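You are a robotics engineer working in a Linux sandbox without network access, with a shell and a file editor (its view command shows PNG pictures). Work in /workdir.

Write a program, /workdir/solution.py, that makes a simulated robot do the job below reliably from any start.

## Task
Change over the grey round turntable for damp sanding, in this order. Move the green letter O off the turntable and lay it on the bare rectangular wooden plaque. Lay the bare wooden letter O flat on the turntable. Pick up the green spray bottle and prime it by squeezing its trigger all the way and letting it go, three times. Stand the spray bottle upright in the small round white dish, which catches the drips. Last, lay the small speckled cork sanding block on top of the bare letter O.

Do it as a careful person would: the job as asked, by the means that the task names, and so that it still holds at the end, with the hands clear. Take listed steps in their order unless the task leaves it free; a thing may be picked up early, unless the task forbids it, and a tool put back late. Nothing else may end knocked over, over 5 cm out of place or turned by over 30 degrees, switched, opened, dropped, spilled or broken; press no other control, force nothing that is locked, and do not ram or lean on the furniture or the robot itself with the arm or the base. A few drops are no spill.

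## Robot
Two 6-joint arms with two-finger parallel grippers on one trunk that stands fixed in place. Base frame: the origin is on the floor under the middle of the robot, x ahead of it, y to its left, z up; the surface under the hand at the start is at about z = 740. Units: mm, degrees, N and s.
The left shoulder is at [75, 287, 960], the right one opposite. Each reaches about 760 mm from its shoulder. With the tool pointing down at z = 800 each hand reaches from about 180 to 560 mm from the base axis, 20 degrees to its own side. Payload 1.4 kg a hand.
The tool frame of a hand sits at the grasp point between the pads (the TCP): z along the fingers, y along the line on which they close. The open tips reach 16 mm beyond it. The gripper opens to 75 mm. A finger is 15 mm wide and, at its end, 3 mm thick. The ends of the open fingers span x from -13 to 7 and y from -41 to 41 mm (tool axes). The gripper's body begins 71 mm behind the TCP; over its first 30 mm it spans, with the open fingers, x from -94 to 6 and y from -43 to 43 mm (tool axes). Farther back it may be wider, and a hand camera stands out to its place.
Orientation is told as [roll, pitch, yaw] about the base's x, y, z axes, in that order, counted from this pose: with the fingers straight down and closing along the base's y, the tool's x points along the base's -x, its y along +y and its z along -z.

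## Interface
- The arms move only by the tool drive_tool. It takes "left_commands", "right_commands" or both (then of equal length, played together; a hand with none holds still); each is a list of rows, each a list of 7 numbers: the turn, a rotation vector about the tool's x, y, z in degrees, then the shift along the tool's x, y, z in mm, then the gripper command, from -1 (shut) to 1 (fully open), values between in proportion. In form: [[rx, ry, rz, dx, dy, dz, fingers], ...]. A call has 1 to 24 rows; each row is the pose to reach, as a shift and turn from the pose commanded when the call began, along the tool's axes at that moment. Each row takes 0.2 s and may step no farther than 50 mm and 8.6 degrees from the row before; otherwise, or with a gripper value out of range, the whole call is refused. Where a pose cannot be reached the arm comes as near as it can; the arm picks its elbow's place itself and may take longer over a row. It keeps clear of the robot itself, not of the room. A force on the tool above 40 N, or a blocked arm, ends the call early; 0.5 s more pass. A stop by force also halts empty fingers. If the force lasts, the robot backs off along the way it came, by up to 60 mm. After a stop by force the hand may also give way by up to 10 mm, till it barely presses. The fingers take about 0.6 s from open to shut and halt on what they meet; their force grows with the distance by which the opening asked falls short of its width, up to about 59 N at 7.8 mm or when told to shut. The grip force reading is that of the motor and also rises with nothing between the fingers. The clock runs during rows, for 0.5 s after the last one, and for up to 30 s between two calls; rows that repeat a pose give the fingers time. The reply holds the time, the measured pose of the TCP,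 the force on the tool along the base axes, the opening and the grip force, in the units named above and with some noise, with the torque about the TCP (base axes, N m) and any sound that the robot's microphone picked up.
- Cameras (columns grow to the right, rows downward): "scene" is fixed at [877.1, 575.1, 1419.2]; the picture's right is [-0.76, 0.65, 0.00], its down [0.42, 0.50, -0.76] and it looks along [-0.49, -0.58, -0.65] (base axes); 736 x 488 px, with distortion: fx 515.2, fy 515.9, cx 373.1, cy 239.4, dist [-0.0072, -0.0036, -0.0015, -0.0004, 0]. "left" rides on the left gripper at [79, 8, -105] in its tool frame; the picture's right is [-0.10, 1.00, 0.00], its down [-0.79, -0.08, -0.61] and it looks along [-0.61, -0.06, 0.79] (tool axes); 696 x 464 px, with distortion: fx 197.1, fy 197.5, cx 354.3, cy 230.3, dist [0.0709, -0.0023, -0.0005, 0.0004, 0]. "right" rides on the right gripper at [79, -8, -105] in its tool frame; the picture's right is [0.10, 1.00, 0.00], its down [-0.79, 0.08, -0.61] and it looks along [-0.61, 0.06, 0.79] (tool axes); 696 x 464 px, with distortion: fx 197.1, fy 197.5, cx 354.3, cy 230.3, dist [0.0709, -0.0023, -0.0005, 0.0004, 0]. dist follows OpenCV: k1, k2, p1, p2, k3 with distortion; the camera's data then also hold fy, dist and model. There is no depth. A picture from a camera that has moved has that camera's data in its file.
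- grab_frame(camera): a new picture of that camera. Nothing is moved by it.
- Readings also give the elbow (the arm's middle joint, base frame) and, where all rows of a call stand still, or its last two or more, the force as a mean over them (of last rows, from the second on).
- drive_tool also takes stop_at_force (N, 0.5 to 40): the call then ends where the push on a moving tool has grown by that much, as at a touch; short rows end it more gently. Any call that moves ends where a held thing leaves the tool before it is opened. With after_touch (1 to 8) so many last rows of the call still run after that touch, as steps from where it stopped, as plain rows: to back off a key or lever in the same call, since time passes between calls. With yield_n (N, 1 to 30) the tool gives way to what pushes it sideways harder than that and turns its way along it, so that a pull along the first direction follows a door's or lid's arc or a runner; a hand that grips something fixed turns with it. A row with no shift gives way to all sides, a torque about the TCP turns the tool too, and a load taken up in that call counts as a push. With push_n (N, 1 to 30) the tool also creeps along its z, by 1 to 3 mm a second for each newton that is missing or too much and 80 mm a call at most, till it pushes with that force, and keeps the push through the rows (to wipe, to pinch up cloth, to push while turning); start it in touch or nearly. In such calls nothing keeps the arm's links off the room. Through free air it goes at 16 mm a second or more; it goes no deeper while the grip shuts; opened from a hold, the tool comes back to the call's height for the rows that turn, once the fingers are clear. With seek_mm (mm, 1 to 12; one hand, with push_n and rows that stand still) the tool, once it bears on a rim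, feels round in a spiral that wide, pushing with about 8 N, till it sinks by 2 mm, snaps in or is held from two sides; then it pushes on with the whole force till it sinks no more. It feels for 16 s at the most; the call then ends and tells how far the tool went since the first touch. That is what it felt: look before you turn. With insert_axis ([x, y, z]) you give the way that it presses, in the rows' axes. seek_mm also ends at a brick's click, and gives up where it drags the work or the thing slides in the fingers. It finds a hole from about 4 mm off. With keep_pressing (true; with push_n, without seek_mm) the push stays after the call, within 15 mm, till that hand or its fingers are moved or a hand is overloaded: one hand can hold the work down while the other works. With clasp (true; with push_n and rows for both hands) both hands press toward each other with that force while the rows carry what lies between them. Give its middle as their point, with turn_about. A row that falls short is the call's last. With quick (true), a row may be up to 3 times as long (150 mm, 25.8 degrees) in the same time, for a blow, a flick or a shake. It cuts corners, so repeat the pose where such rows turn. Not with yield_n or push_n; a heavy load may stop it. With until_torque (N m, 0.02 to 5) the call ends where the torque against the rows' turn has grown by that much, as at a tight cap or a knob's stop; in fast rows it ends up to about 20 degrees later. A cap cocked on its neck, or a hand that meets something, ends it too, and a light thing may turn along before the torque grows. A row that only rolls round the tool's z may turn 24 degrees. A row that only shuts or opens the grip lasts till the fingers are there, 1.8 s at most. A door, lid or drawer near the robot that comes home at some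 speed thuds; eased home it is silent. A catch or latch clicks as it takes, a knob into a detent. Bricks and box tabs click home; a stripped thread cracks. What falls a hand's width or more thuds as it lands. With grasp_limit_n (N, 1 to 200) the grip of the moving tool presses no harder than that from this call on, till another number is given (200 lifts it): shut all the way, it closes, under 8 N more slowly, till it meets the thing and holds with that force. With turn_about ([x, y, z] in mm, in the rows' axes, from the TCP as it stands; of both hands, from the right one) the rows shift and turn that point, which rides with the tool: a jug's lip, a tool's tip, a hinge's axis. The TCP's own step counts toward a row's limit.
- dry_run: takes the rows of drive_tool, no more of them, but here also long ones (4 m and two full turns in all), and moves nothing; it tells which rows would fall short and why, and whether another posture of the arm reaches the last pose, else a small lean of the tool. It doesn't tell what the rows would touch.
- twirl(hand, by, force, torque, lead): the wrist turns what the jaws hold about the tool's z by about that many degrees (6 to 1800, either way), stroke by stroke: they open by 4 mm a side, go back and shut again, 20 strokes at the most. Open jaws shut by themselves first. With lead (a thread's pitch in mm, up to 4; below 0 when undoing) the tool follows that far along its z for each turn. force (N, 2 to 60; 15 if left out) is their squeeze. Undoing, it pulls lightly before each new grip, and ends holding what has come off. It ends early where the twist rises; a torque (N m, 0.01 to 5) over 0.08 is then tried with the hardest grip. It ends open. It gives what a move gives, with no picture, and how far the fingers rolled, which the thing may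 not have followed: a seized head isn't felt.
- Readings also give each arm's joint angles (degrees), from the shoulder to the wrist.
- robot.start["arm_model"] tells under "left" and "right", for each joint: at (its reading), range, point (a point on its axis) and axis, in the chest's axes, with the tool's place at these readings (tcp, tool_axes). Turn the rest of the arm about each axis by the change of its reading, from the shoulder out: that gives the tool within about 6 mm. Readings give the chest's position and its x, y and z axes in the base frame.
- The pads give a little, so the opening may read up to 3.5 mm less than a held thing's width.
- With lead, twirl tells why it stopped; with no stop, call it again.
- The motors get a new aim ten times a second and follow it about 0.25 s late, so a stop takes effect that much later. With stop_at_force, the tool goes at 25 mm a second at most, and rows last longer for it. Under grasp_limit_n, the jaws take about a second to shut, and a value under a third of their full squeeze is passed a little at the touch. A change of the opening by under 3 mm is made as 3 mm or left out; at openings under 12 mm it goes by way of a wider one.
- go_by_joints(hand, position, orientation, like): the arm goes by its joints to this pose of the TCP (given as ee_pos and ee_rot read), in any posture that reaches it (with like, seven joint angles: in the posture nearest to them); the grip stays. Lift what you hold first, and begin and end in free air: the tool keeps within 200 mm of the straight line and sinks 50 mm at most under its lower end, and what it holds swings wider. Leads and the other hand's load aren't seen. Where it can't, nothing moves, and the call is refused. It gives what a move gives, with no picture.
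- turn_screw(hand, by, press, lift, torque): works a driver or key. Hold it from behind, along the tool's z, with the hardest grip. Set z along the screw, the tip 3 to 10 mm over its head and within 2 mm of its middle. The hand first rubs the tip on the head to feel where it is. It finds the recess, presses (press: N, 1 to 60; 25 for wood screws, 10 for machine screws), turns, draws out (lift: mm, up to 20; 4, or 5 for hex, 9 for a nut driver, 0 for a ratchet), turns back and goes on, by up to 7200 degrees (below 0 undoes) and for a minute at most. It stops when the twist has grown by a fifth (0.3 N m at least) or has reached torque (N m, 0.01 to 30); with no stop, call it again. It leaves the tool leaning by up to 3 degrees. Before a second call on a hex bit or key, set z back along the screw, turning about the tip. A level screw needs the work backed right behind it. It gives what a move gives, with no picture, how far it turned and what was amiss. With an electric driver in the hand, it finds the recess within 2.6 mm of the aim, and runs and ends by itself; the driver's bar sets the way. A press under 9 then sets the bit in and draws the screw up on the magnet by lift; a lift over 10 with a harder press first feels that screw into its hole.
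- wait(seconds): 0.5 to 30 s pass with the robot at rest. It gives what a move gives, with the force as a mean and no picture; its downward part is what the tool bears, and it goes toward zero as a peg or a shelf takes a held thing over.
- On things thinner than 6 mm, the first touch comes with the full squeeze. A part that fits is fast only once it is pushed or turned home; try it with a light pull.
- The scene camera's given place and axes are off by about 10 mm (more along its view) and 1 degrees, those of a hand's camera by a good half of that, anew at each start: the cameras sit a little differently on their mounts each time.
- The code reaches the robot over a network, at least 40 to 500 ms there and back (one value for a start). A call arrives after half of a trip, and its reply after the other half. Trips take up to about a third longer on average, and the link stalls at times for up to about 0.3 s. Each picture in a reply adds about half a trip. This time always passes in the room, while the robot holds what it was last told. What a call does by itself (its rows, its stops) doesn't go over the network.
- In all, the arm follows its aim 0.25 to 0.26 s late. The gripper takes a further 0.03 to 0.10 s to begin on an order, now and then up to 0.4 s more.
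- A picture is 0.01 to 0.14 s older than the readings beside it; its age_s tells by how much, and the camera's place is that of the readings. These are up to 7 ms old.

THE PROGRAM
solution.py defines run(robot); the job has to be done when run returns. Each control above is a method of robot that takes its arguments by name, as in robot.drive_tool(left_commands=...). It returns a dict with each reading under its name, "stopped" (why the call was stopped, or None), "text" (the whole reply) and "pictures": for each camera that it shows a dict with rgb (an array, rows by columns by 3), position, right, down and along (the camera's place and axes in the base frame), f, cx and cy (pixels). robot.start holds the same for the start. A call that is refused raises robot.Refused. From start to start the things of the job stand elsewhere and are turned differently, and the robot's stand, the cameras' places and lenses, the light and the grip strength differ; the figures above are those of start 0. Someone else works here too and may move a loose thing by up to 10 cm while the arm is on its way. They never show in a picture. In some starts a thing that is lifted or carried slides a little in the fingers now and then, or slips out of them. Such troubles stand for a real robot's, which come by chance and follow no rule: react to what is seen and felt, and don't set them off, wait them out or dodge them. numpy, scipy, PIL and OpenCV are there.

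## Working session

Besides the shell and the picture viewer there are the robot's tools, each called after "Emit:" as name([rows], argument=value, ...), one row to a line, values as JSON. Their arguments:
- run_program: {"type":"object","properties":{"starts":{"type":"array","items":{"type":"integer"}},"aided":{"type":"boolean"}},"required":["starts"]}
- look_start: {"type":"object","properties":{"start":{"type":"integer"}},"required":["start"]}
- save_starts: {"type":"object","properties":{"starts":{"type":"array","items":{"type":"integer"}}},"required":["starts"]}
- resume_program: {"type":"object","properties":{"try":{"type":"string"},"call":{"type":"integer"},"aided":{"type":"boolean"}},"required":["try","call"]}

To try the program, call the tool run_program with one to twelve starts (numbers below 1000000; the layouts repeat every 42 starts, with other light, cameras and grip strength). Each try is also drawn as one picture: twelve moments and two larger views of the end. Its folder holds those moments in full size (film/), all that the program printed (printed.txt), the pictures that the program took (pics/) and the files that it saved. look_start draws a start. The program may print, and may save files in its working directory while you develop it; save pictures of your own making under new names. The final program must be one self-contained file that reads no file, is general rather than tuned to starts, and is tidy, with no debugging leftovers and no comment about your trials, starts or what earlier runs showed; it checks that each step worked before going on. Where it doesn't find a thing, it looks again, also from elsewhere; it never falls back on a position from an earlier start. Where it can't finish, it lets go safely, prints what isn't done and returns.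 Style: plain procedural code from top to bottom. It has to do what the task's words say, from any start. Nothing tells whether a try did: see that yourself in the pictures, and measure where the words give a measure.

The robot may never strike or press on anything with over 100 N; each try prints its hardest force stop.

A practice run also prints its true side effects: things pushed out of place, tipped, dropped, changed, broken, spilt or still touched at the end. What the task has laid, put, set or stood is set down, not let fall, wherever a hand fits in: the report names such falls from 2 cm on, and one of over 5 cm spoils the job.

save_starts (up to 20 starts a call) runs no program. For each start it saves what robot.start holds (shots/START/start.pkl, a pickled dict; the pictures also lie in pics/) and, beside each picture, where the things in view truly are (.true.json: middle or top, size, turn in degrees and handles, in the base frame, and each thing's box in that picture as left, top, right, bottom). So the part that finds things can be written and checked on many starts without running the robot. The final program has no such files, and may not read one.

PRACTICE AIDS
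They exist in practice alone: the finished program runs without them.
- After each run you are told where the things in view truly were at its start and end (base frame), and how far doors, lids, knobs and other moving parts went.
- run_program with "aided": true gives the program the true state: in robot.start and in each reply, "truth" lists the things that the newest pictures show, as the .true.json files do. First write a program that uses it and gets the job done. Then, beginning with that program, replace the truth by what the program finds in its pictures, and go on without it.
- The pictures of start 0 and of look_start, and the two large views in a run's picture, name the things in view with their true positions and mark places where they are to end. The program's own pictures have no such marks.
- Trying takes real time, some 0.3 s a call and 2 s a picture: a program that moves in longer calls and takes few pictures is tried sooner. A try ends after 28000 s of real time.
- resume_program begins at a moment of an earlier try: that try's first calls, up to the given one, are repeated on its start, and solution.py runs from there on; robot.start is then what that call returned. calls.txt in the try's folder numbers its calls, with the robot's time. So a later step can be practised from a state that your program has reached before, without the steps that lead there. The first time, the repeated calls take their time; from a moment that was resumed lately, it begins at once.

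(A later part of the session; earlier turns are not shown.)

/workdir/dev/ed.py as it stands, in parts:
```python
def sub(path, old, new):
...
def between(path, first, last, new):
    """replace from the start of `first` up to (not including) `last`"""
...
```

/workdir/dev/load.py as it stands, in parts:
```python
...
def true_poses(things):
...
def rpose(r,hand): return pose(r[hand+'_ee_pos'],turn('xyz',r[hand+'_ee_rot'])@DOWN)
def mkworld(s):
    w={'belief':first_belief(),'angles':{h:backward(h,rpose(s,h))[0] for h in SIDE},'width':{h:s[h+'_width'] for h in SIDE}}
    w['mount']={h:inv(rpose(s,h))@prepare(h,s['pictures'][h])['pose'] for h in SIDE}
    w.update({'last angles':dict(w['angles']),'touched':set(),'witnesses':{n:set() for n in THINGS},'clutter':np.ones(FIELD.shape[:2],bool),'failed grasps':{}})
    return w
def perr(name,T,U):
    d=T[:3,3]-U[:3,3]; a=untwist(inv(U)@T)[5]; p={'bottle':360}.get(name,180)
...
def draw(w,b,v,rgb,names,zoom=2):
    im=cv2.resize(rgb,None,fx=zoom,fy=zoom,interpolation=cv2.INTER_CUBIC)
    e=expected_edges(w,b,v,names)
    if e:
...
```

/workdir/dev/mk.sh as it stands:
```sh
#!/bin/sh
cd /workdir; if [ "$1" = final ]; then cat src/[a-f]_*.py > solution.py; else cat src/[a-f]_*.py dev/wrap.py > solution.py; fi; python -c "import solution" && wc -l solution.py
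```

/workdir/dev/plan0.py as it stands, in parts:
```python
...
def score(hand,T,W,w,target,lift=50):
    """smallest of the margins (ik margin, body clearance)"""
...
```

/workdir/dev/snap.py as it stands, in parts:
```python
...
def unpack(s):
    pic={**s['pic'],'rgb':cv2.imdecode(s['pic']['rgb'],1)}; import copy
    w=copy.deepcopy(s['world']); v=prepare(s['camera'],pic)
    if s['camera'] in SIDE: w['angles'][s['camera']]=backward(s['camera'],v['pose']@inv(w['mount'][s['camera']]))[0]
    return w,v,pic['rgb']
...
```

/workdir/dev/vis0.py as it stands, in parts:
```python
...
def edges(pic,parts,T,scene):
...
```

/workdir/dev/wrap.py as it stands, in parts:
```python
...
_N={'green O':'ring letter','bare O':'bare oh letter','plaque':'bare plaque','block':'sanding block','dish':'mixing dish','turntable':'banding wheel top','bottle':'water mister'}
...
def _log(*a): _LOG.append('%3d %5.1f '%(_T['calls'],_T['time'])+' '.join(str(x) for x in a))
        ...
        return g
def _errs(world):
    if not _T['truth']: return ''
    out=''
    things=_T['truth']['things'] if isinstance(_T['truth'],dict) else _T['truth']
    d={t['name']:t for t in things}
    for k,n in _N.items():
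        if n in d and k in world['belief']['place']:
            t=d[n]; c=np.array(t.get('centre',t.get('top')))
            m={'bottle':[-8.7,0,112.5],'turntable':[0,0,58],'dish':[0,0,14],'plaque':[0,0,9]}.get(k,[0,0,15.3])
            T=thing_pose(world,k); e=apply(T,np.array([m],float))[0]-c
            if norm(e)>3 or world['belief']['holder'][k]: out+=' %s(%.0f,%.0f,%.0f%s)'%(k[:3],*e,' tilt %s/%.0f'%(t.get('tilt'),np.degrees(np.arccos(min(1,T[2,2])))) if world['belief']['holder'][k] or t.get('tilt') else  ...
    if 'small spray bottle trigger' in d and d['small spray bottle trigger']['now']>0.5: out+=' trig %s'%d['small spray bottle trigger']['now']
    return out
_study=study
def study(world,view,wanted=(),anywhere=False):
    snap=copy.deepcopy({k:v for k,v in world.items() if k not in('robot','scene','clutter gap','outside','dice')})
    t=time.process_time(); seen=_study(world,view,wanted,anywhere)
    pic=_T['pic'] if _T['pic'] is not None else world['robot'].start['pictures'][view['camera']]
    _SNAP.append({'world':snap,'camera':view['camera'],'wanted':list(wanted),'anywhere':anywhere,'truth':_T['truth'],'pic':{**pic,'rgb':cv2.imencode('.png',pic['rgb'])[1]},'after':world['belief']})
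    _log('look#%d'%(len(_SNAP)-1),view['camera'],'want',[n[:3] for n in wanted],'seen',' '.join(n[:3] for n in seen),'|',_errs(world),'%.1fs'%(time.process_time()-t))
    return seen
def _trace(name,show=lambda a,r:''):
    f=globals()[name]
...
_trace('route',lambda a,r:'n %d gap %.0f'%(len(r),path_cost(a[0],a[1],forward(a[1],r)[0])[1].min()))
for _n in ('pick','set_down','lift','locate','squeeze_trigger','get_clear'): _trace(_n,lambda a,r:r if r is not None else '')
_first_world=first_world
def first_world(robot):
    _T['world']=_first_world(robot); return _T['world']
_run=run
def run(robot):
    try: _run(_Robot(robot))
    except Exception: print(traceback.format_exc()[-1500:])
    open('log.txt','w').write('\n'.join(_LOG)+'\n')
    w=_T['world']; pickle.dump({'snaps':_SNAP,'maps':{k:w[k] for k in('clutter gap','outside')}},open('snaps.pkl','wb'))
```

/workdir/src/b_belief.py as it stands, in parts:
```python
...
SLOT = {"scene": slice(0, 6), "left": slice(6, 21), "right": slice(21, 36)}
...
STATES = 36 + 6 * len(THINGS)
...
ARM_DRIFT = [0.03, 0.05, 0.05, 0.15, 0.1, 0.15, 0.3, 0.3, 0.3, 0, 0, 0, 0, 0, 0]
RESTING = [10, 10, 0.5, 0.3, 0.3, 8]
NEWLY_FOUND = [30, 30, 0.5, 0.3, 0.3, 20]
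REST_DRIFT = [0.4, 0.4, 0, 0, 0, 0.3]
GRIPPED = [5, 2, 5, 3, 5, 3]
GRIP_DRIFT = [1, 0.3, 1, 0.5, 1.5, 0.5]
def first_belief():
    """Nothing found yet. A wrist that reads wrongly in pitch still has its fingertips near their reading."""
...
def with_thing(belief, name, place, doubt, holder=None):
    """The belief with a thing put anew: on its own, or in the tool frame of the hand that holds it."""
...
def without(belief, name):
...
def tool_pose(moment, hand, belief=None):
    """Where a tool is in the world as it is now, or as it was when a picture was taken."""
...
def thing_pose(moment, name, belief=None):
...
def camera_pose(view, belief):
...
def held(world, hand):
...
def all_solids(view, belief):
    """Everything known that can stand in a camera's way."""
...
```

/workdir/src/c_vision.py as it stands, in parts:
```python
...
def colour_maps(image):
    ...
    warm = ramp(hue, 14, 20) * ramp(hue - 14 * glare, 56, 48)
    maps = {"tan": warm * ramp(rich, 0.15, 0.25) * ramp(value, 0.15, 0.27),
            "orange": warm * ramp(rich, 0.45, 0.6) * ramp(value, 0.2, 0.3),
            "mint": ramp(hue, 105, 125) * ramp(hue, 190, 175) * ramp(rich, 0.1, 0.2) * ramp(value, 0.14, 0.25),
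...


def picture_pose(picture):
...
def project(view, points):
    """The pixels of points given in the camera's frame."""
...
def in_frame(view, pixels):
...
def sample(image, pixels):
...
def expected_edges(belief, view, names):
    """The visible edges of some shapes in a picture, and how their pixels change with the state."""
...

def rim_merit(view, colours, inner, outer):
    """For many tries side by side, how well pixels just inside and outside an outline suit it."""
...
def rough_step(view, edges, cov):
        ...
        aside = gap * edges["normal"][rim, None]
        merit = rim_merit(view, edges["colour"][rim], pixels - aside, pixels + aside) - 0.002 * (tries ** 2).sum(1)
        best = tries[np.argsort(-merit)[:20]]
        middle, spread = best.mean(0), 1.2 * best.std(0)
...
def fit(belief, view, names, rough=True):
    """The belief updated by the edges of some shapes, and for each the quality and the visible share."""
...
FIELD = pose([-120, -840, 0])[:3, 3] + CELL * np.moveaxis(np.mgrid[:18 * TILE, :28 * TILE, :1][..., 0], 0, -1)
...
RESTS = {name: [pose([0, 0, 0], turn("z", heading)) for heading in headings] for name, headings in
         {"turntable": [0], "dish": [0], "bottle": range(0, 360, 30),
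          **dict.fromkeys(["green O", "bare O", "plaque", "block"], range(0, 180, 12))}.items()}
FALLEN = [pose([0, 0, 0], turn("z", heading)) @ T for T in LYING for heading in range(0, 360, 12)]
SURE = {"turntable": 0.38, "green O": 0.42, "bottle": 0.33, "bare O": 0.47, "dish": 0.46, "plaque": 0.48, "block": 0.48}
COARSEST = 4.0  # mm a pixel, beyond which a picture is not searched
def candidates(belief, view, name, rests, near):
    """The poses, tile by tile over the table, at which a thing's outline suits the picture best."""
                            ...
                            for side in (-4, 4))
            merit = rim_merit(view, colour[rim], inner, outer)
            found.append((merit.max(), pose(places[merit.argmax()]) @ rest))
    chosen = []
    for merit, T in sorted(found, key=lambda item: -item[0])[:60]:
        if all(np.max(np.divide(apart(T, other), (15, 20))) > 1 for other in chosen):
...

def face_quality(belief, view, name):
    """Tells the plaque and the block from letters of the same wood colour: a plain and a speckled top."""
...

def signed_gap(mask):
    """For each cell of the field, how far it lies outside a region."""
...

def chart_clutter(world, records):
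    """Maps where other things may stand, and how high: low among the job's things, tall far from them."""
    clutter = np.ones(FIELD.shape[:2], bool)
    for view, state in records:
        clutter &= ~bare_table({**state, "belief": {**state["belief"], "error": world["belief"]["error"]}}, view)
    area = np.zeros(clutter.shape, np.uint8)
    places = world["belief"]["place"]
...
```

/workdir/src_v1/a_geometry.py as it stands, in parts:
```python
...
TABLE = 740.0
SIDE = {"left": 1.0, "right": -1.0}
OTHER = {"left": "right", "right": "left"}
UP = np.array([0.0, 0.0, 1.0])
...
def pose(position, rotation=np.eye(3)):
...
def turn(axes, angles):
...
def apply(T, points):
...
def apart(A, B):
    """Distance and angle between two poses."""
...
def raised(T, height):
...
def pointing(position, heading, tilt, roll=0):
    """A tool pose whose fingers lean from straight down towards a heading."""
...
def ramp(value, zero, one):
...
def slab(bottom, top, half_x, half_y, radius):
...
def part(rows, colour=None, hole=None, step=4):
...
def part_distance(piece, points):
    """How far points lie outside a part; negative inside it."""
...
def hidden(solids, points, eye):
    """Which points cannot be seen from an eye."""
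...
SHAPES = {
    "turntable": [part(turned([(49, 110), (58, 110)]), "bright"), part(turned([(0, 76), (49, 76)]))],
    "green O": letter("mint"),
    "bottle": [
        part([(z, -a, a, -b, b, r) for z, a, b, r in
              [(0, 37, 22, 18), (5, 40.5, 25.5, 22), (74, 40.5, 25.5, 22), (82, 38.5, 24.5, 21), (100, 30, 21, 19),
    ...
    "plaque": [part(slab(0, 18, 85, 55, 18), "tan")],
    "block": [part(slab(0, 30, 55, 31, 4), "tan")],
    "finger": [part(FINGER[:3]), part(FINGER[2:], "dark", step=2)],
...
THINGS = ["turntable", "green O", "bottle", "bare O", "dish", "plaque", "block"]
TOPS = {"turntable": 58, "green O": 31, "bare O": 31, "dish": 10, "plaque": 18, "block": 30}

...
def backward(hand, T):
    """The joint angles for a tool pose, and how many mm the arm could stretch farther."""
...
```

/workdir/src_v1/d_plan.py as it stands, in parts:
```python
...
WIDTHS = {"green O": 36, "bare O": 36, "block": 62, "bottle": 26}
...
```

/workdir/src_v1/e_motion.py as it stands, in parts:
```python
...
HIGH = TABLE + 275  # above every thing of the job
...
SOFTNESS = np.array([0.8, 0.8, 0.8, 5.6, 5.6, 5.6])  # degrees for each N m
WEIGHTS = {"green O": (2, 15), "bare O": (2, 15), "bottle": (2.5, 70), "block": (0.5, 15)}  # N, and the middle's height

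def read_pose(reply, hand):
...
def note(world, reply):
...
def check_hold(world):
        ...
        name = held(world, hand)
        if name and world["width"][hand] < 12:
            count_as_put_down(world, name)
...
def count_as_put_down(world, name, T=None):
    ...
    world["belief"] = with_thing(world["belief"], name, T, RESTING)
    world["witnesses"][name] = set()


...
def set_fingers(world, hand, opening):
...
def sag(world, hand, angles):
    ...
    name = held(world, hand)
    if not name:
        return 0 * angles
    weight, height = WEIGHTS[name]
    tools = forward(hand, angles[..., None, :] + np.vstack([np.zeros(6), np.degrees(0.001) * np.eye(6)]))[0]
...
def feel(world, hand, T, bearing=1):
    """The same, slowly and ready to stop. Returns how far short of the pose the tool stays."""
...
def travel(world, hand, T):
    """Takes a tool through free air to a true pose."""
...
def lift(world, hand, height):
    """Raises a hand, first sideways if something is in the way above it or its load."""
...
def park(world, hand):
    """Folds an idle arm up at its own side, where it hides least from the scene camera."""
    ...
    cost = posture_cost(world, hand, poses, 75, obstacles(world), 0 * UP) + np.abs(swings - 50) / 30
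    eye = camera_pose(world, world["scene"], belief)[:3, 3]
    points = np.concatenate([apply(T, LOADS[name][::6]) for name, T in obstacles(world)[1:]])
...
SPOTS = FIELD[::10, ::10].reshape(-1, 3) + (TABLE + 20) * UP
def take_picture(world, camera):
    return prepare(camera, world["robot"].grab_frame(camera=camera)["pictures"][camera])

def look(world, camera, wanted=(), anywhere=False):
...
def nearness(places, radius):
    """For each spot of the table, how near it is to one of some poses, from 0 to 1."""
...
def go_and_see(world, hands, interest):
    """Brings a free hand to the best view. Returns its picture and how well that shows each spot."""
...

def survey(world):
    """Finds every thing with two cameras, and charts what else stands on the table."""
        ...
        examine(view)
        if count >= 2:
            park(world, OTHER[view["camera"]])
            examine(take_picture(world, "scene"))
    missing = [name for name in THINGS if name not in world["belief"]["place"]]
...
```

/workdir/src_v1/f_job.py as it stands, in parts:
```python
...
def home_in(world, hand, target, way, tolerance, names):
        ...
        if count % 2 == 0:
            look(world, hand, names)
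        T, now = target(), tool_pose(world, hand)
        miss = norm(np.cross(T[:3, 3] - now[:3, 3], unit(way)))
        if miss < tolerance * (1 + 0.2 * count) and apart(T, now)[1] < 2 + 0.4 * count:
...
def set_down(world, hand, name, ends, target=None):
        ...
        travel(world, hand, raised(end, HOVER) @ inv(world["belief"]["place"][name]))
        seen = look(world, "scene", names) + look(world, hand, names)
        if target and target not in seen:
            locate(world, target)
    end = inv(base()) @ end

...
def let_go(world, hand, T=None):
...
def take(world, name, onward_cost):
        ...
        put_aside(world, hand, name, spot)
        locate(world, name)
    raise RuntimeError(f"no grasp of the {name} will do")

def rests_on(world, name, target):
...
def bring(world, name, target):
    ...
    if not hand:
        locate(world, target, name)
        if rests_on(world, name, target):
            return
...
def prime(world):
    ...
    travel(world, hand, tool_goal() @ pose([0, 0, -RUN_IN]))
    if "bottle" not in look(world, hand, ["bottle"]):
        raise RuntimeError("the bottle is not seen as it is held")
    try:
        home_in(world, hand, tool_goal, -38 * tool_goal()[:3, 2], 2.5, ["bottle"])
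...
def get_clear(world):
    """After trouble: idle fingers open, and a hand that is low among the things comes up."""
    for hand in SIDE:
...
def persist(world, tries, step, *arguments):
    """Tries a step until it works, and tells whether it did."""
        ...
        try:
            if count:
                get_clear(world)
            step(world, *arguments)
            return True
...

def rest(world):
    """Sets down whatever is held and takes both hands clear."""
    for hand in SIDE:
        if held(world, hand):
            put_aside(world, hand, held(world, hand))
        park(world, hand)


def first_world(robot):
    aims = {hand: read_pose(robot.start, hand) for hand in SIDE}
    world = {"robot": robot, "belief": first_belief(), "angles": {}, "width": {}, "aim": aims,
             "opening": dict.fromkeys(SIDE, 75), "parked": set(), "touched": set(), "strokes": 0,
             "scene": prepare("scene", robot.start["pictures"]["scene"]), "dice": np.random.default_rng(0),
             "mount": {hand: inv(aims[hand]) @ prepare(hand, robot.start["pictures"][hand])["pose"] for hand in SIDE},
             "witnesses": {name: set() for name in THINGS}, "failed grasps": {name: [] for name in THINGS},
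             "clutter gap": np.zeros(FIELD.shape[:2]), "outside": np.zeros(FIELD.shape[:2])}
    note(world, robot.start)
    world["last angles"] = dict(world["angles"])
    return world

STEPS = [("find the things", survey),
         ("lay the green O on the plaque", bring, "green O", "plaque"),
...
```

```bash
cd /workdir && export OMP_NUM_THREADS=1 && python - <<'E'
import sys; sys.path.insert(0,'dev')
from ed import *
sub('a','''    "block": [part(slab(0, 30, 55, 31, 4), "tan")],''','''    "block": [part(slab(0, 30, 55, 31, 4), "cork")],''')
sub('c','''    maps = {"tan": warm * ramp(rich, 0.15, 0.25) * ramp(value, 0.15, 0.27),
''','''    tan = warm * ramp(rich, 0.15, 0.25) * ramp(value, 0.15, 0.27)
    light = image.mean(2)
    speckle = cv2.blur(np.abs(light - cv2.medianBlur(light, 5)) / (light + 0.1), (5, 5))
    maps = {"tan": tan, "cork": tan * (0.2 + 0.8 * ramp(speckle, 0.006, 0.012)),
''')
between('c','def face_quality(','def signed_gap','''def face_points(name):
    """Points all over the face that tells a thing: its top, or the bottle's shoulder."""
    body = SHAPES[name][0]
    if name == "bottle":
        points = body["skins"][0][0].reshape(-1, 3)
        return points[(points[:, 2] > 85) & (points[:, 2] < 135)]
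    points = (FIELD[:45, :45] - FIELD[22, 22]).reshape(-1, 3) + body["high"][2] * UP
    return points[part_distance(body, points - 4.5 * UP) < -4]


FACES = {name: face_points(name) for name in THINGS}


def face_evidence(belief, view, name):
    """How much of a thing's face has its colour in a picture, from 0 to 1, and how much that says."""
    camera = camera_pose(view, belief)
    points = apply(thing_pose(view, name, belief), FACES[name])
    pixels = project(view, apply(inv(camera), points))
    pixels = pixels[in_frame(view, pixels) & ~hidden(all_solids(view, belief), points, camera[:3, 3])][None]
    if pixels.shape[1] < 20:
        return 0.7, 0
    suits = ramp(np.mean(sample(view["colours"][SHAPES[name][0]["colour"]], pixels) > 0.35), 0.45, 0.9)
    if name == "plaque":
        shades = sample(view["image"], pixels)[0]
        usual = np.median(shades, 0)
        suits *= ramp(np.mean(norm(shades - usual, axis=1) < 0.15 * norm(usual)), 0.3, 0.85)
    coarseness = norm(camera[:3, 3] - points.mean(0)) / view["focal"][0]
    return suits, ramp(pixels.shape[1] / len(points), 0.1, 0.4) * ramp(coarseness, COARSEST, 0.7 * COARSEST)


def merit(mark, face):
    quality, share = mark
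    return quality * ramp(share, 0, 0.35) * (0.3 + 0.7 * face)


def try_place(belief, view, name, T, doubt, rough=False):
    """A thing fitted to a picture from a guess: how good the fit is, and its place."""
    trial, marks = fit(with_thing(belief, name, T, doubt, belief["holder"].get(name)), view, [name], rough)
    return merit(marks.get(name, (0, 0)), face_evidence(trial, view, name)[0]), trial["place"][name]


def search(world, belief, view, name, anywhere):
    """The best fit of a thing where it is believed to be, else around there or all over the table."""
    found = [(0, None)]
    place = belief["place"].get(name)
    if belief["holder"].get(name):
        for droop in (0, -12, 12, -25, 25):
            found.append(try_place(belief, view, name, pose([0, 0, 0], turn("y", droop)) @ place, GRIPPED, True))
            if found[-1][0] > SURE[name] + 0.1:
                break
        return max(found, key=lambda item: item[0])
    if place is not None:
        found.append(try_place(belief, view, name, place, RESTING, True))
    near = None if anywhere or place is None else place[:3, 3]
    for rests in [RESTS[name]] + [FALLEN] * (name == "bottle" and name in world["touched"]):
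        if max(quality for quality, _ in found) < SURE[name] + 0.12:
            for T in candidates(without(belief, name), view, name, rests, near):
                found.append(try_place(belief, view, name, T, RESTING))
    return max(found, key=lambda item: item[0])


def drifted(world, view):
    """The belief grown less sure since the last picture."""
    belief, drift = world["belief"], np.zeros(STATES)
    for hand in SIDE:
        moved = np.abs(view["angles"][hand] - world["last angles"][hand]).max()
        drift[SLOT[hand]] = np.multiply(ARM_DRIFT, min(1, 0.2 + moved / 25))
    for name, holder in belief["holder"].items():
        drift[SLOT[name]] = GRIP_DRIFT if holder else REST_DRIFT
    world["last angles"] = view["angles"]
    return {**belief, "cov": belief["cov"] + np.diag(drift ** 2)}


def study(world, view, wanted=(), anywhere=False):
    """Updates the belief by a picture, finds anew what has moved, and returns the things recognised.

    A thing's credit is the best merit that it has had in its place, until a picture shows that place bare.
    """
    belief = drifted(world, view)
    fitted, marks = fit(belief, view, [*belief["place"], *FINGERS])
    good = [name for name, (quality, _) in marks.items()
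            if quality > (0.7 * SURE[name] if name in THINGS and not belief["holder"][name] else 0.18)]
    belief = fitted if len(good) == len(marks) else fit(belief, view, good)[0]
    seen = []
    for name in THINGS:
        face, telling = face_evidence(fitted, view, name) if name in marks else (0, 0)
        quality, credit = merit(marks.get(name, (0, 0)), face), world["credit"][name]
        credit = max(quality, credit + telling * (1 - face) * (quality - credit))
        if name in wanted or (telling > 0.5 and quality < 0.6 * SURE[name]):
            better, place = search(world, belief, view, name, anywhere and name in wanted)
            shifted = telling > 0.5 and better and apart(place, belief["place"][name])[0] < 50
            if better > max(SURE[name], (quality if shifted else credit) + 0.08):
                holder = belief["holder"].get(name)
                belief = with_thing(belief, name, place, GRIPPED if holder else NEWLY_FOUND, holder)
                belief = fit(belief, view, [name], rough=False)[0]
                quality, credit, world["witnesses"][name] = better, better, set()
        if quality > 0.8 * SURE[name]:
            seen.append(name)
        if quality > SURE[name]:
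            world["witnesses"][name].add(view["camera"])
        world["credit"][name] = credit
    world["belief"] = belief
    return seen


def bare_table(belief, view):
    """The cells of the field that a picture shows as bare table."""
    camera = camera_pose(view, belief)
    points = FIELD + (TABLE + 16) * UP
    pixels = project(view, apply(inv(camera), points))
    free = in_frame(view, pixels) & (sample(view["colours"]["dark"], pixels) > 0.5)
    free &= norm(points - camera[:3, 3], axis=-1) < COARSEST * view["focal"][0]
    free[free] = ~hidden(all_solids(view, belief), points[free], camera[:3, 3])
    return free


''')
sub('c','''def chart_clutter(world, records):''','''def chart_clutter(world):''')
sub('c','''    clutter = np.ones(FIELD.shape[:2], bool)
    for view, state in records:
        clutter &= ~bare_table({**state, "belief": {**state["belief"], "error": world["belief"]["error"]}}, view)
''','''    clutter = ~np.any([bare_table(world["belief"], view) for view in world["views"]], 0)
''')
s=open('src/c_vision.py').read()
s=s.replace('''        merit = rim_merit(view, edges["colour"][rim], pixels - aside, pixels + aside) - 0.002 * (tries ** 2).sum(1)
        best = tries[np.argsort(-merit)[:20]]''','''        score = rim_score(view, edges["colour"][rim], pixels - aside, pixels + aside) - 0.002 * (tries ** 2).sum(1)
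        best = tries[np.argsort(-score)[:20]]''').replace('''            merit = rim_merit(view, colour[rim], inner, outer)
            found.append((merit.max(), pose(places[merit.argmax()]) @ rest))''','''            score = rim_score(view, colour[rim], inner, outer)
            found.append((score.max(), pose(places[score.argmax()]) @ rest))''').replace('for merit, T in sorted','for _, T in sorted').replace('def rim_merit','def rim_score')
open('src/c_vision.py','w').write(s)
sub('a','''TOPS = {''','''FINGERS = ["finger", "thumb"]
TOPS = {''')
# motion
sub('e','"bottle": (2.5, 70)','"bottle": (6.3, 70)')
sub('e','''        if name and world["width"][hand] < 12:''','''        if name and world["width"][hand] < WIDTHS[name] - 8:''')
sub('e','''    world["witnesses"][name] = set()
''','''    world["credit"][name] = 0
''')
sub('e','''    return prepare(camera, world["robot"]''','''    return prepare(world, camera, world["robot"]''')
sub('e','''camera_pose(world, world["scene"], belief)''','''camera_pose(world["views"][0], belief)''')
between('e','def survey(world):',None,'''def calibrate(world, hand):
    """Finds how a hand's camera sits, from a picture of the fingers against the room. Returns that view."""
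    if tool_pose(world, hand)[2, 3] < HIGH - 45:
        set_fingers(world, hand, 20)
    lift(world, hand, HIGH - tool_pose(world, hand)[2, 3])
    for heading in SIDE[hand] * np.array([5, 30, -15]):
        travel(world, hand, pointing([60, 300 * SIDE[hand], HIGH + 130] + 450 * turn("z", heading)[:, 0], heading, 72))
        set_fingers(world, hand, 75)
        view = take_picture(world, hand)
        belief, marks = fit(world["belief"], view, FINGERS)
        if min(marks.get(name, (0, 0))[0] for name in FINGERS) > 0.25:
            world["belief"] = belief
            return view
    raise RuntimeError(f"the {hand} camera does not show the fingers")


def survey(world):
    """Finds every thing with two cameras, and charts what else stands on the table."""
    views, unseen = world["views"], np.ones(len(SPOTS))

    def doubtful():
        return [name for name in THINGS if len(world["witnesses"][name]) < 2]

    def examine(view):
        views.append(view)
        study(world, view, doubtful(), True)

    study(world, views[0], doubtful(), True)
    finger_views = [calibrate(world, hand) for hand in SIDE]
    for view in views[1:3]:
        study(world, view, doubtful(), True)
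    for count in range(10):
        if count >= 3 and not doubtful():
            break
        places = world["belief"]["place"]
        sure = [T for name, T in places.items() if name not in doubtful()] or [pose([450, 0, TABLE])]
        interest = nearness([*places.values(), *sure], 90)
        if count and doubtful():
            interest = 0.4 * nearness(sure, 300) + 4 * nearness([places.get(name, sure[0]) for name in doubtful()], 50)
        if count:
            park(world, OTHER[hand] if count > 1 else hand)
        view, shown = go_and_see(world, [list(SIDE)[count]] if count < 2 else SIDE, interest * unseen)
        unseen *= 1 - 0.85 * shown
        examine(view)
        hand = view["camera"]
        if count >= 2:
            examine(take_picture(world, "scene"))
    places, world["belief"] = world["belief"]["place"], first_belief()
    for view in finger_views:
        study(world, view)
    for name, T in places.items():
        world["belief"] = with_thing(world["belief"], name, T, RESTING)
    for view in views:
        study(world, view)
    missing = [name for name in THINGS if name not in places]
    if missing:
        raise RuntimeError("did not find the " + " nor the ".join(missing))
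    chart_clutter(world)


def locate(world, *names):
    """Makes sure of where things are: by the scene camera, else from ever new places."""
    def lost():
        return [name for name in names if world["credit"][name] < 0.8 * SURE[name]]

    look(world, "scene", names)
    hands = [hand for hand in SIDE if not held(world, hand)]
    unseen = np.ones(len(SPOTS))
    for count in range(6):
        if not lost():
            return
        interest = nearness([thing_pose(world, name) for name in lost()], 70 + 50 * count)
        view, shown = go_and_see(world, hands, interest * unseen)
        unseen *= 1 - 0.7 * shown
        study(world, view, lost(), count > 1)
        if lost() and count % 2:
            for hand in hands:
                park(world, hand)
            look(world, "scene", lost(), count > 1)
    if lost():
        raise RuntimeError("lost sight of the " + " and the ".join(lost()))
''')
sub('e','''        if count:
            park(world, OTHER[hand] if count > 1 else hand)
''','')
sub('e','''        hand = view["camera"]
        if count >= 2:
''','''        if count >= 2:
            park(world, OTHER[view["camera"]])
''')
# job
between('f','def first_world(robot):','STEPS = [','''def first_world(robot):
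    aims = {hand: read_pose(robot.start, hand) for hand in SIDE}
    pictures = robot.start["pictures"]
    world = {"robot": robot, "belief": first_belief(), "angles": {}, "width": {}, "aim": aims,
             "opening": dict.fromkeys(SIDE, 75), "parked": set(), "touched": set(), "strokes": 0,
             "mount": {hand: inv(aims[hand]) @ picture_pose(pictures[hand]) for hand in SIDE},
             "credit": dict.fromkeys(THINGS, 0), "witnesses": {name: set() for name in THINGS},
             "failed grasps": {name: [] for name in THINGS}, "dice": np.random.default_rng(0),
             "clutter gap": np.zeros(FIELD.shape[:2]), "outside": np.zeros(FIELD.shape[:2])}
    note(world, robot.start)
    world["views"] = [prepare(world, camera, pictures[camera]) for camera in ("scene", *SIDE)]
    world["last angles"] = dict(world["angles"])
    return world


''')
sub('f','''        seen = look(world, "scene", names) + look(world, hand, names)
        if target and target not in seen:
            locate(world, target)
''','''        look(world, hand, names)
        locate(world, *names[1:])
''')
sub('f','''    if "bottle" not in look(world, hand, ["bottle"]):
        raise RuntimeError("the bottle is not seen as it is held")
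''','''    look(world, hand, ["bottle"])
''')
sub('f','''    locate(world, name)
    if not rests_on(world, name, target):''','''    locate(world, target, name)
    if not rests_on(world, name, target):''')
sub('f','''        if not name:
            set_fingers(world, hand, max(world["opening"][hand], 60))
''','''        if not name and world["width"][hand] > world["opening"][hand] + 5:
            set_fingers(world, hand, min(75, world["width"][hand] + 24))
''')
sub('f','''    """After trouble: idle fingers open, and a hand that is low among the things comes up."""''','''    """After trouble: fingers let go of what they grip by mistake, and a hand that is low among the things comes up."""''')
between('f','def rest(world):','def first_world','''def rest(world):
    """Sets down whatever is held and takes both hands clear."""
    for hand in SIDE:
        name = held(world, hand)
        if name and not persist(world, 2, put_aside, hand, name) and held(world, hand):
            feel(world, hand, raised(tool_pose(world, hand), TABLE - 15 - thing_pose(world, name)[2, 3]), 0)
            let_go(world, hand)
        park(world, hand)


def check_all(world):
    """With the hands out of the way, sees that everything is still in its place, and puts it back if not."""
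    rest(world)
    for name, target in PLACES.items():
        bring(world, name, target)


''')
between('f','STEPS = [','def run(','''PLACES = {"green O": "plaque", "bare O": "turntable", "bottle": "dish", "block": "bare O"}
STEPS = [("find the things", survey),
         ("lay the green O on the plaque", bring, "green O", "plaque"),
         ("lay the bare O on the turntable", bring, "bare O", "turntable"),
         ("prime the bottle", prime),
         ("stand the bottle in the dish", bring, "bottle", "dish"),
         ("lay the block on the bare O", bring, "block", "bare O"),
         ("check that all of it holds", check_all)]


''')
W='/workdir/dev/wrap.py'
between(W,'_study=study','def _trace','''_prepare=prepare
def prepare(world,camera,picture):
    v=_prepare(world,camera,picture); v['raw']={**picture,'rgb':cv2.imencode('.jpg',picture['rgb'],[1,98,cv2.IMWRITE_JPEG_SAMPLING_FACTOR,cv2.IMWRITE_JPEG_SAMPLING_FACTOR_444])[1]}; v['truth']=_T['truth']; return v
_study=study
def study(world,view,wanted=(),anywhere=False):
    snap=copy.deepcopy({k:v for k,v in world.items() if k not in('robot','views','clutter gap','outside','dice')})
    snap['angles'],snap['width']=view['angles'],view['width']
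    t=time.process_time(); seen=_study(world,view,wanted,anywhere)
    _SNAP.append({'world':snap,'camera':view['camera'],'wanted':list(wanted),'anywhere':anywhere,'truth':view['truth'],'pic':view['raw'],'after':world['belief'],'call':_T['calls']})
    new=[n[:3] for n in THINGS if n in snap['belief']['place'] and np.max(apart(snap['belief']['place'][n],world['belief']['place'][n])[0])>12]
    _log('look#%d'%(len(_SNAP)-1),view['camera'],' '.join(n[:3]+('?' if n not in seen else '') for n in wanted),'|',' '.join(n[:3] for n in seen),'|','JUMP %s'%new if new else '',_errs(world),'%.1fs'%(time.process_time()-t))
    return seen
''')
between(W,'def _errs(world):','_prepare=prepare','''def _errs(world):
    if not _T['truth']: return ''
    out=''
    things=_T['truth']['things'] if isinstance(_T['truth'],dict) else _T['truth']
    d={t['name']:t for t in things}; E={}
    for k,n in _N.items():
        if n in d and k in world['belief']['place']:
            t=d[n]; c=np.array(t.get('centre',t.get('top')))
            m={'bottle':[-8.7,0,112.5],'turntable':[0,0,58],'dish':[0,0,14],'plaque':[0,0,9]}.get(k,[0,0,15.3])
            T=thing_pose(world,k); E[k]=(apply(T,np.array([m],float))[0]-c,t,T)
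    if not E: return ''
    common=np.median([e[0] for e in E.values()],0); out='(%.0f,%.0f,%.0f)'%tuple(common)
    for k,(e,t,T) in E.items():
        e=e-common
        if norm(e)>3 or world['belief']['holder'][k] or t.get('tilt',0)>2: out+=' %s(%.0f,%.0f,%.0f%s)'%(k[:3],*e,' t%s/%.0f'%(t.get('tilt'),np.degrees(np.arccos(min(1,T[2,2])))) if world['belief']['holder'][k] or t.get('tilt') else '')
    if 'small spray bottle trigger' in d and d['small spray bottle trigger']['now']>0.5: out+=' trig %s'%d['small spray bottle trigger']['now']
    if 'banding wheel head' in d and abs(d['banding wheel head']['now']-_T.get('wheel',0))>1.5: _T['wheel']=d['banding wheel head']['now']; out+=' WHEEL %s'%_T['wheel']
    return out
''')
sub(W,"""for _n in ('pick',""","""_trace('calibrate',lambda a,r:'%s %s'%(a[0]['belief']['error'][SLOT[a[1]]][9:],np.array([q for q,_ in fit(a[0]['belief'],r,FINGERS,False)[1].values()])*10))
for _n in ('pick',""")
sub('/workdir/dev/snap.py',"v=prepare(s['camera'],pic)\n    if s['camera'] in SIDE: w['angles'][s['camera']]=backward(s['camera'],v['pose']@inv(w['mount'][s['camera']]))[0]","v=prepare(w,s['camera'],pic)")
sub('/workdir/dev/load.py',"e=expected_edges(w,b,v,names)","e=expected_edges(b,v,names)")
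between('/workdir/dev/load.py','def mkworld','def perr','''def mkworld(s):
    import types
    return first_world(types.SimpleNamespace(start=s))
''')
E
cat > dev/t7.py <<'E'
import sys; sys.path.insert(0,'dev')
from load import *
def job(i):
    s=pickle.load(open(f'shots/{i}/start.pkl','rb')); w=mkworld(s); W=true_poses(truth(i).values()); t=time.time()
    for v in w['views']: study(w,v,[n for n in THINGS if len(w['witnesses'][n])<2],True)
    P=w['belief']['place']
    line=f'{i:2d} '+'|'.join(f'{len(w["witnesses"][n])} {w["credit"][n]*100:2.0f}'+((' BAD%3.0f %3.0f'%perr(n,P[n],W[n]) if perr(n,P[n],W[n])[0]>22 or abs(perr(n,P[n],W[n])[1])>12 else '') if n in P and n in W else ' none') for n in THINGS)
    for n,T in W.items(): w['belief']=with_thing(w['belief'],n,T,[1,1,.5,.3,.3,1])
    for v in w['views']: w['belief']=fit(w['belief'],v,THINGS)[0]
    chart_clutter(w); del w['views'],w['robot']
    pickle.dump(w,open(f'/tmp/w{i}.pkl','wb'))
    return line
if __name__=='__main__':
    from multiprocessing import Pool
    print(THINGS)
    for l in Pool(2).imap(job,ids): print(l)
E
time python dev/t7.py
```

```text
['turntable', 'green O', 'bottle', 'bare O', 'dish', 'plaque', 'block']
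 0 2 42|1 59|2 47|3 74|1 93|2 79|2 68
 1 2 66|2 60|2 54|3 81|2 87|3 74|2 62
 2 2 60|1 57|1 45|3 79|1 72|3 66|2 61
 3 1 64|1 51|1 49|3 80|1 58|2 74|3 78
 4 1 45 none|1 59|2 50|3 74|1 33|2 74|3 75
 5 1 50|2 56|1 31|3 78|2 88|2 76|3 67
 6 3 60|2 54|2 49|3 79|3 91|2 72|2 75
 7 2 65|2 60|1 38|3 84|3 92|2 69|3 75
 8 2 63|2 61|1 35|3 82|2 91|2 82|3 75
 9 2 61|2 61|2 53|3 82|1 92|3 81|3 75
10 1 45|1 57|1 44|3 81|1 77|2 70|3 76
11 2 52|2 56|2 61|3 77|1 93|3 81|3 65
12 2 58|2 65|1 21 BAD 29   5|3 77|0  0 none|2 70|1 39
13 1 52|1 48|1 44|3 77|1 88|3 75|3 77
14 2 57|1 57|1 51|3 79|1 79|3 75|3 63
15 3 53|2 59|1 49|3 76|1 91|2 84|3 64
16 1 54 BAD 30   0|1 49|2 58|3 76|2 79|2 82|2 70
17 2 61|1 58|2 47|3 73|1 53|3 75|3 53
18 2 56|1 46|2 51|3 77|1 73|2 81|3 71
19 1 66|1 59|1 32|3 84|2 93|2 74|3 63
20 2 52|2 58|2 56|3 79|2 91|3 82|3 77
21 1 65|2 60|2 46|2 80|2 92|2 79|2 68
22 3 53|2 61|3 57|3 77|2 91|1 82|3 70
23 1 50|2 56|1 42|3 78|3 61|2 79|3 60
24 2 52 none|1 50|1 33|3 72|2 90|3 79|3 67
25 3 52|2 53|2 49|3 81|2 67|3 80|2 72
26 2 57|0  0 none|1 42|2 77|2 89|1 50|2 65
27 1 59|1 60|2 53|3 78|2 69|2 78|3 64
29 2 58|1 50|1 35|3 76|2 92|1 80|3 57
30 2 44|1 51|2 50|3 77|2 91|1 65|2 51
31 1 59|2 54|2 48|3 75|2 93|2 81|2 56
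32 1 45|2 61|1 53|3 82|2 81|2 77|3 71
33 1 57|2 56|1 64|2 81|1 92|2 79|2 76
34 3 54|2 62|2 37|3 76|1 75|2 80|3 82
35 2 55|3 65|2 62|2 80|2 92|2 76|3 75
36 2 76|1 56|2 48|1 74|3 74|2 57|2 58
37 1 52|0  0 none|1 22|3 74|1 58|2 74|3 62
38 1 48|1 57|2 42|3 77|1 59|2 71|3 65
39 2 62|0  0 none|3 50|2 65|2 88|1 54|3 63
40 1 44|1 43|1 47|3 77|2 65|2 80|2 65
41 1 59|2 53|1 36 BAD 10 -180|2 76|2 92|1 76|2 84
42 2 54|2 63|2 61|3 81|1 93|2 82|3 67
43 1 55|2 52|1 50|3 78|2 91|2 78|2 68
84 2 51|2 60|1 29|3 77|1 52 BAD1069   0|3 67|3 66
85 1 61|3 63|2 55|3 80|2 80|3 77|3 65
86 2 55|2 62|1 56|3 83|1 71|2 80|1 75
real	5m52.008s
user	11m1.891s
sys	0m0.690s
```

```bash
cd /workdir && export OMP_NUM_THREADS=1 && dev/mk.sh && cat dev/t8.py && ls /tmp/w*.pkl | wc -l
```

```text
1707 solution.py
import sys; sys.path.insert(0,'dev')
from load import *
def desc(T):
    z=T[:3,2]; return 'h%4.0f t%3.0f'%(np.degrees(np.arctan2(z[1],z[0])),np.degrees(np.arccos(-z[2])))
def job(i):
    w=pickle.load(open(f'/tmp/w{i}.pkl','rb')); W=true_poses(truth(i).values())
    for n in THINGS:
        if n in W and (n not in w['belief']['place'] or perr(n,w['belief']['place'][n],W[n])[0]>20):
            w['belief']=with_thing(w['belief'],n,W[n],RESTING)
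    chart_clutter(w); w['first places']=[T[:2,3] for T in w['belief']['place'].values()]
    out=f'{i:2d} '
    for name,target in (('green O','plaque'),('bare O','turntable'),('bottle','dish'),('block','bare O')):
        t=time.time()
        ends=goals(w,name,target,10)
        c,hand,grasp,spot=plan(w,name,ends)
        out+=f'| {name[:3]} {ends[1].min(initial=99):4.1f} {c:4.1f} {str(hand)[:1]} {"R" if spot is not None else " "} {time.time()-t:3.0f}s'
        if name=='green O' and c>15:
            c2,h2,g2,s2=plan(w,name,ends,('bottle',)); out+=f'(nob {c2:4.1f} {str(h2)[:1]} {"R" if s2 is not None else " "})'
        if len(ends[1]): w['belief']=with_thing(w['belief'],name,ends[0][ends[1].argmin()],RESTING)
    return out
if __name__=='__main__':
    from multiprocessing import Pool
    for l in Pool(2).imap(job,[int(a) for a in sys.argv[1:]] or ids): print(l,flush=True)
46
```

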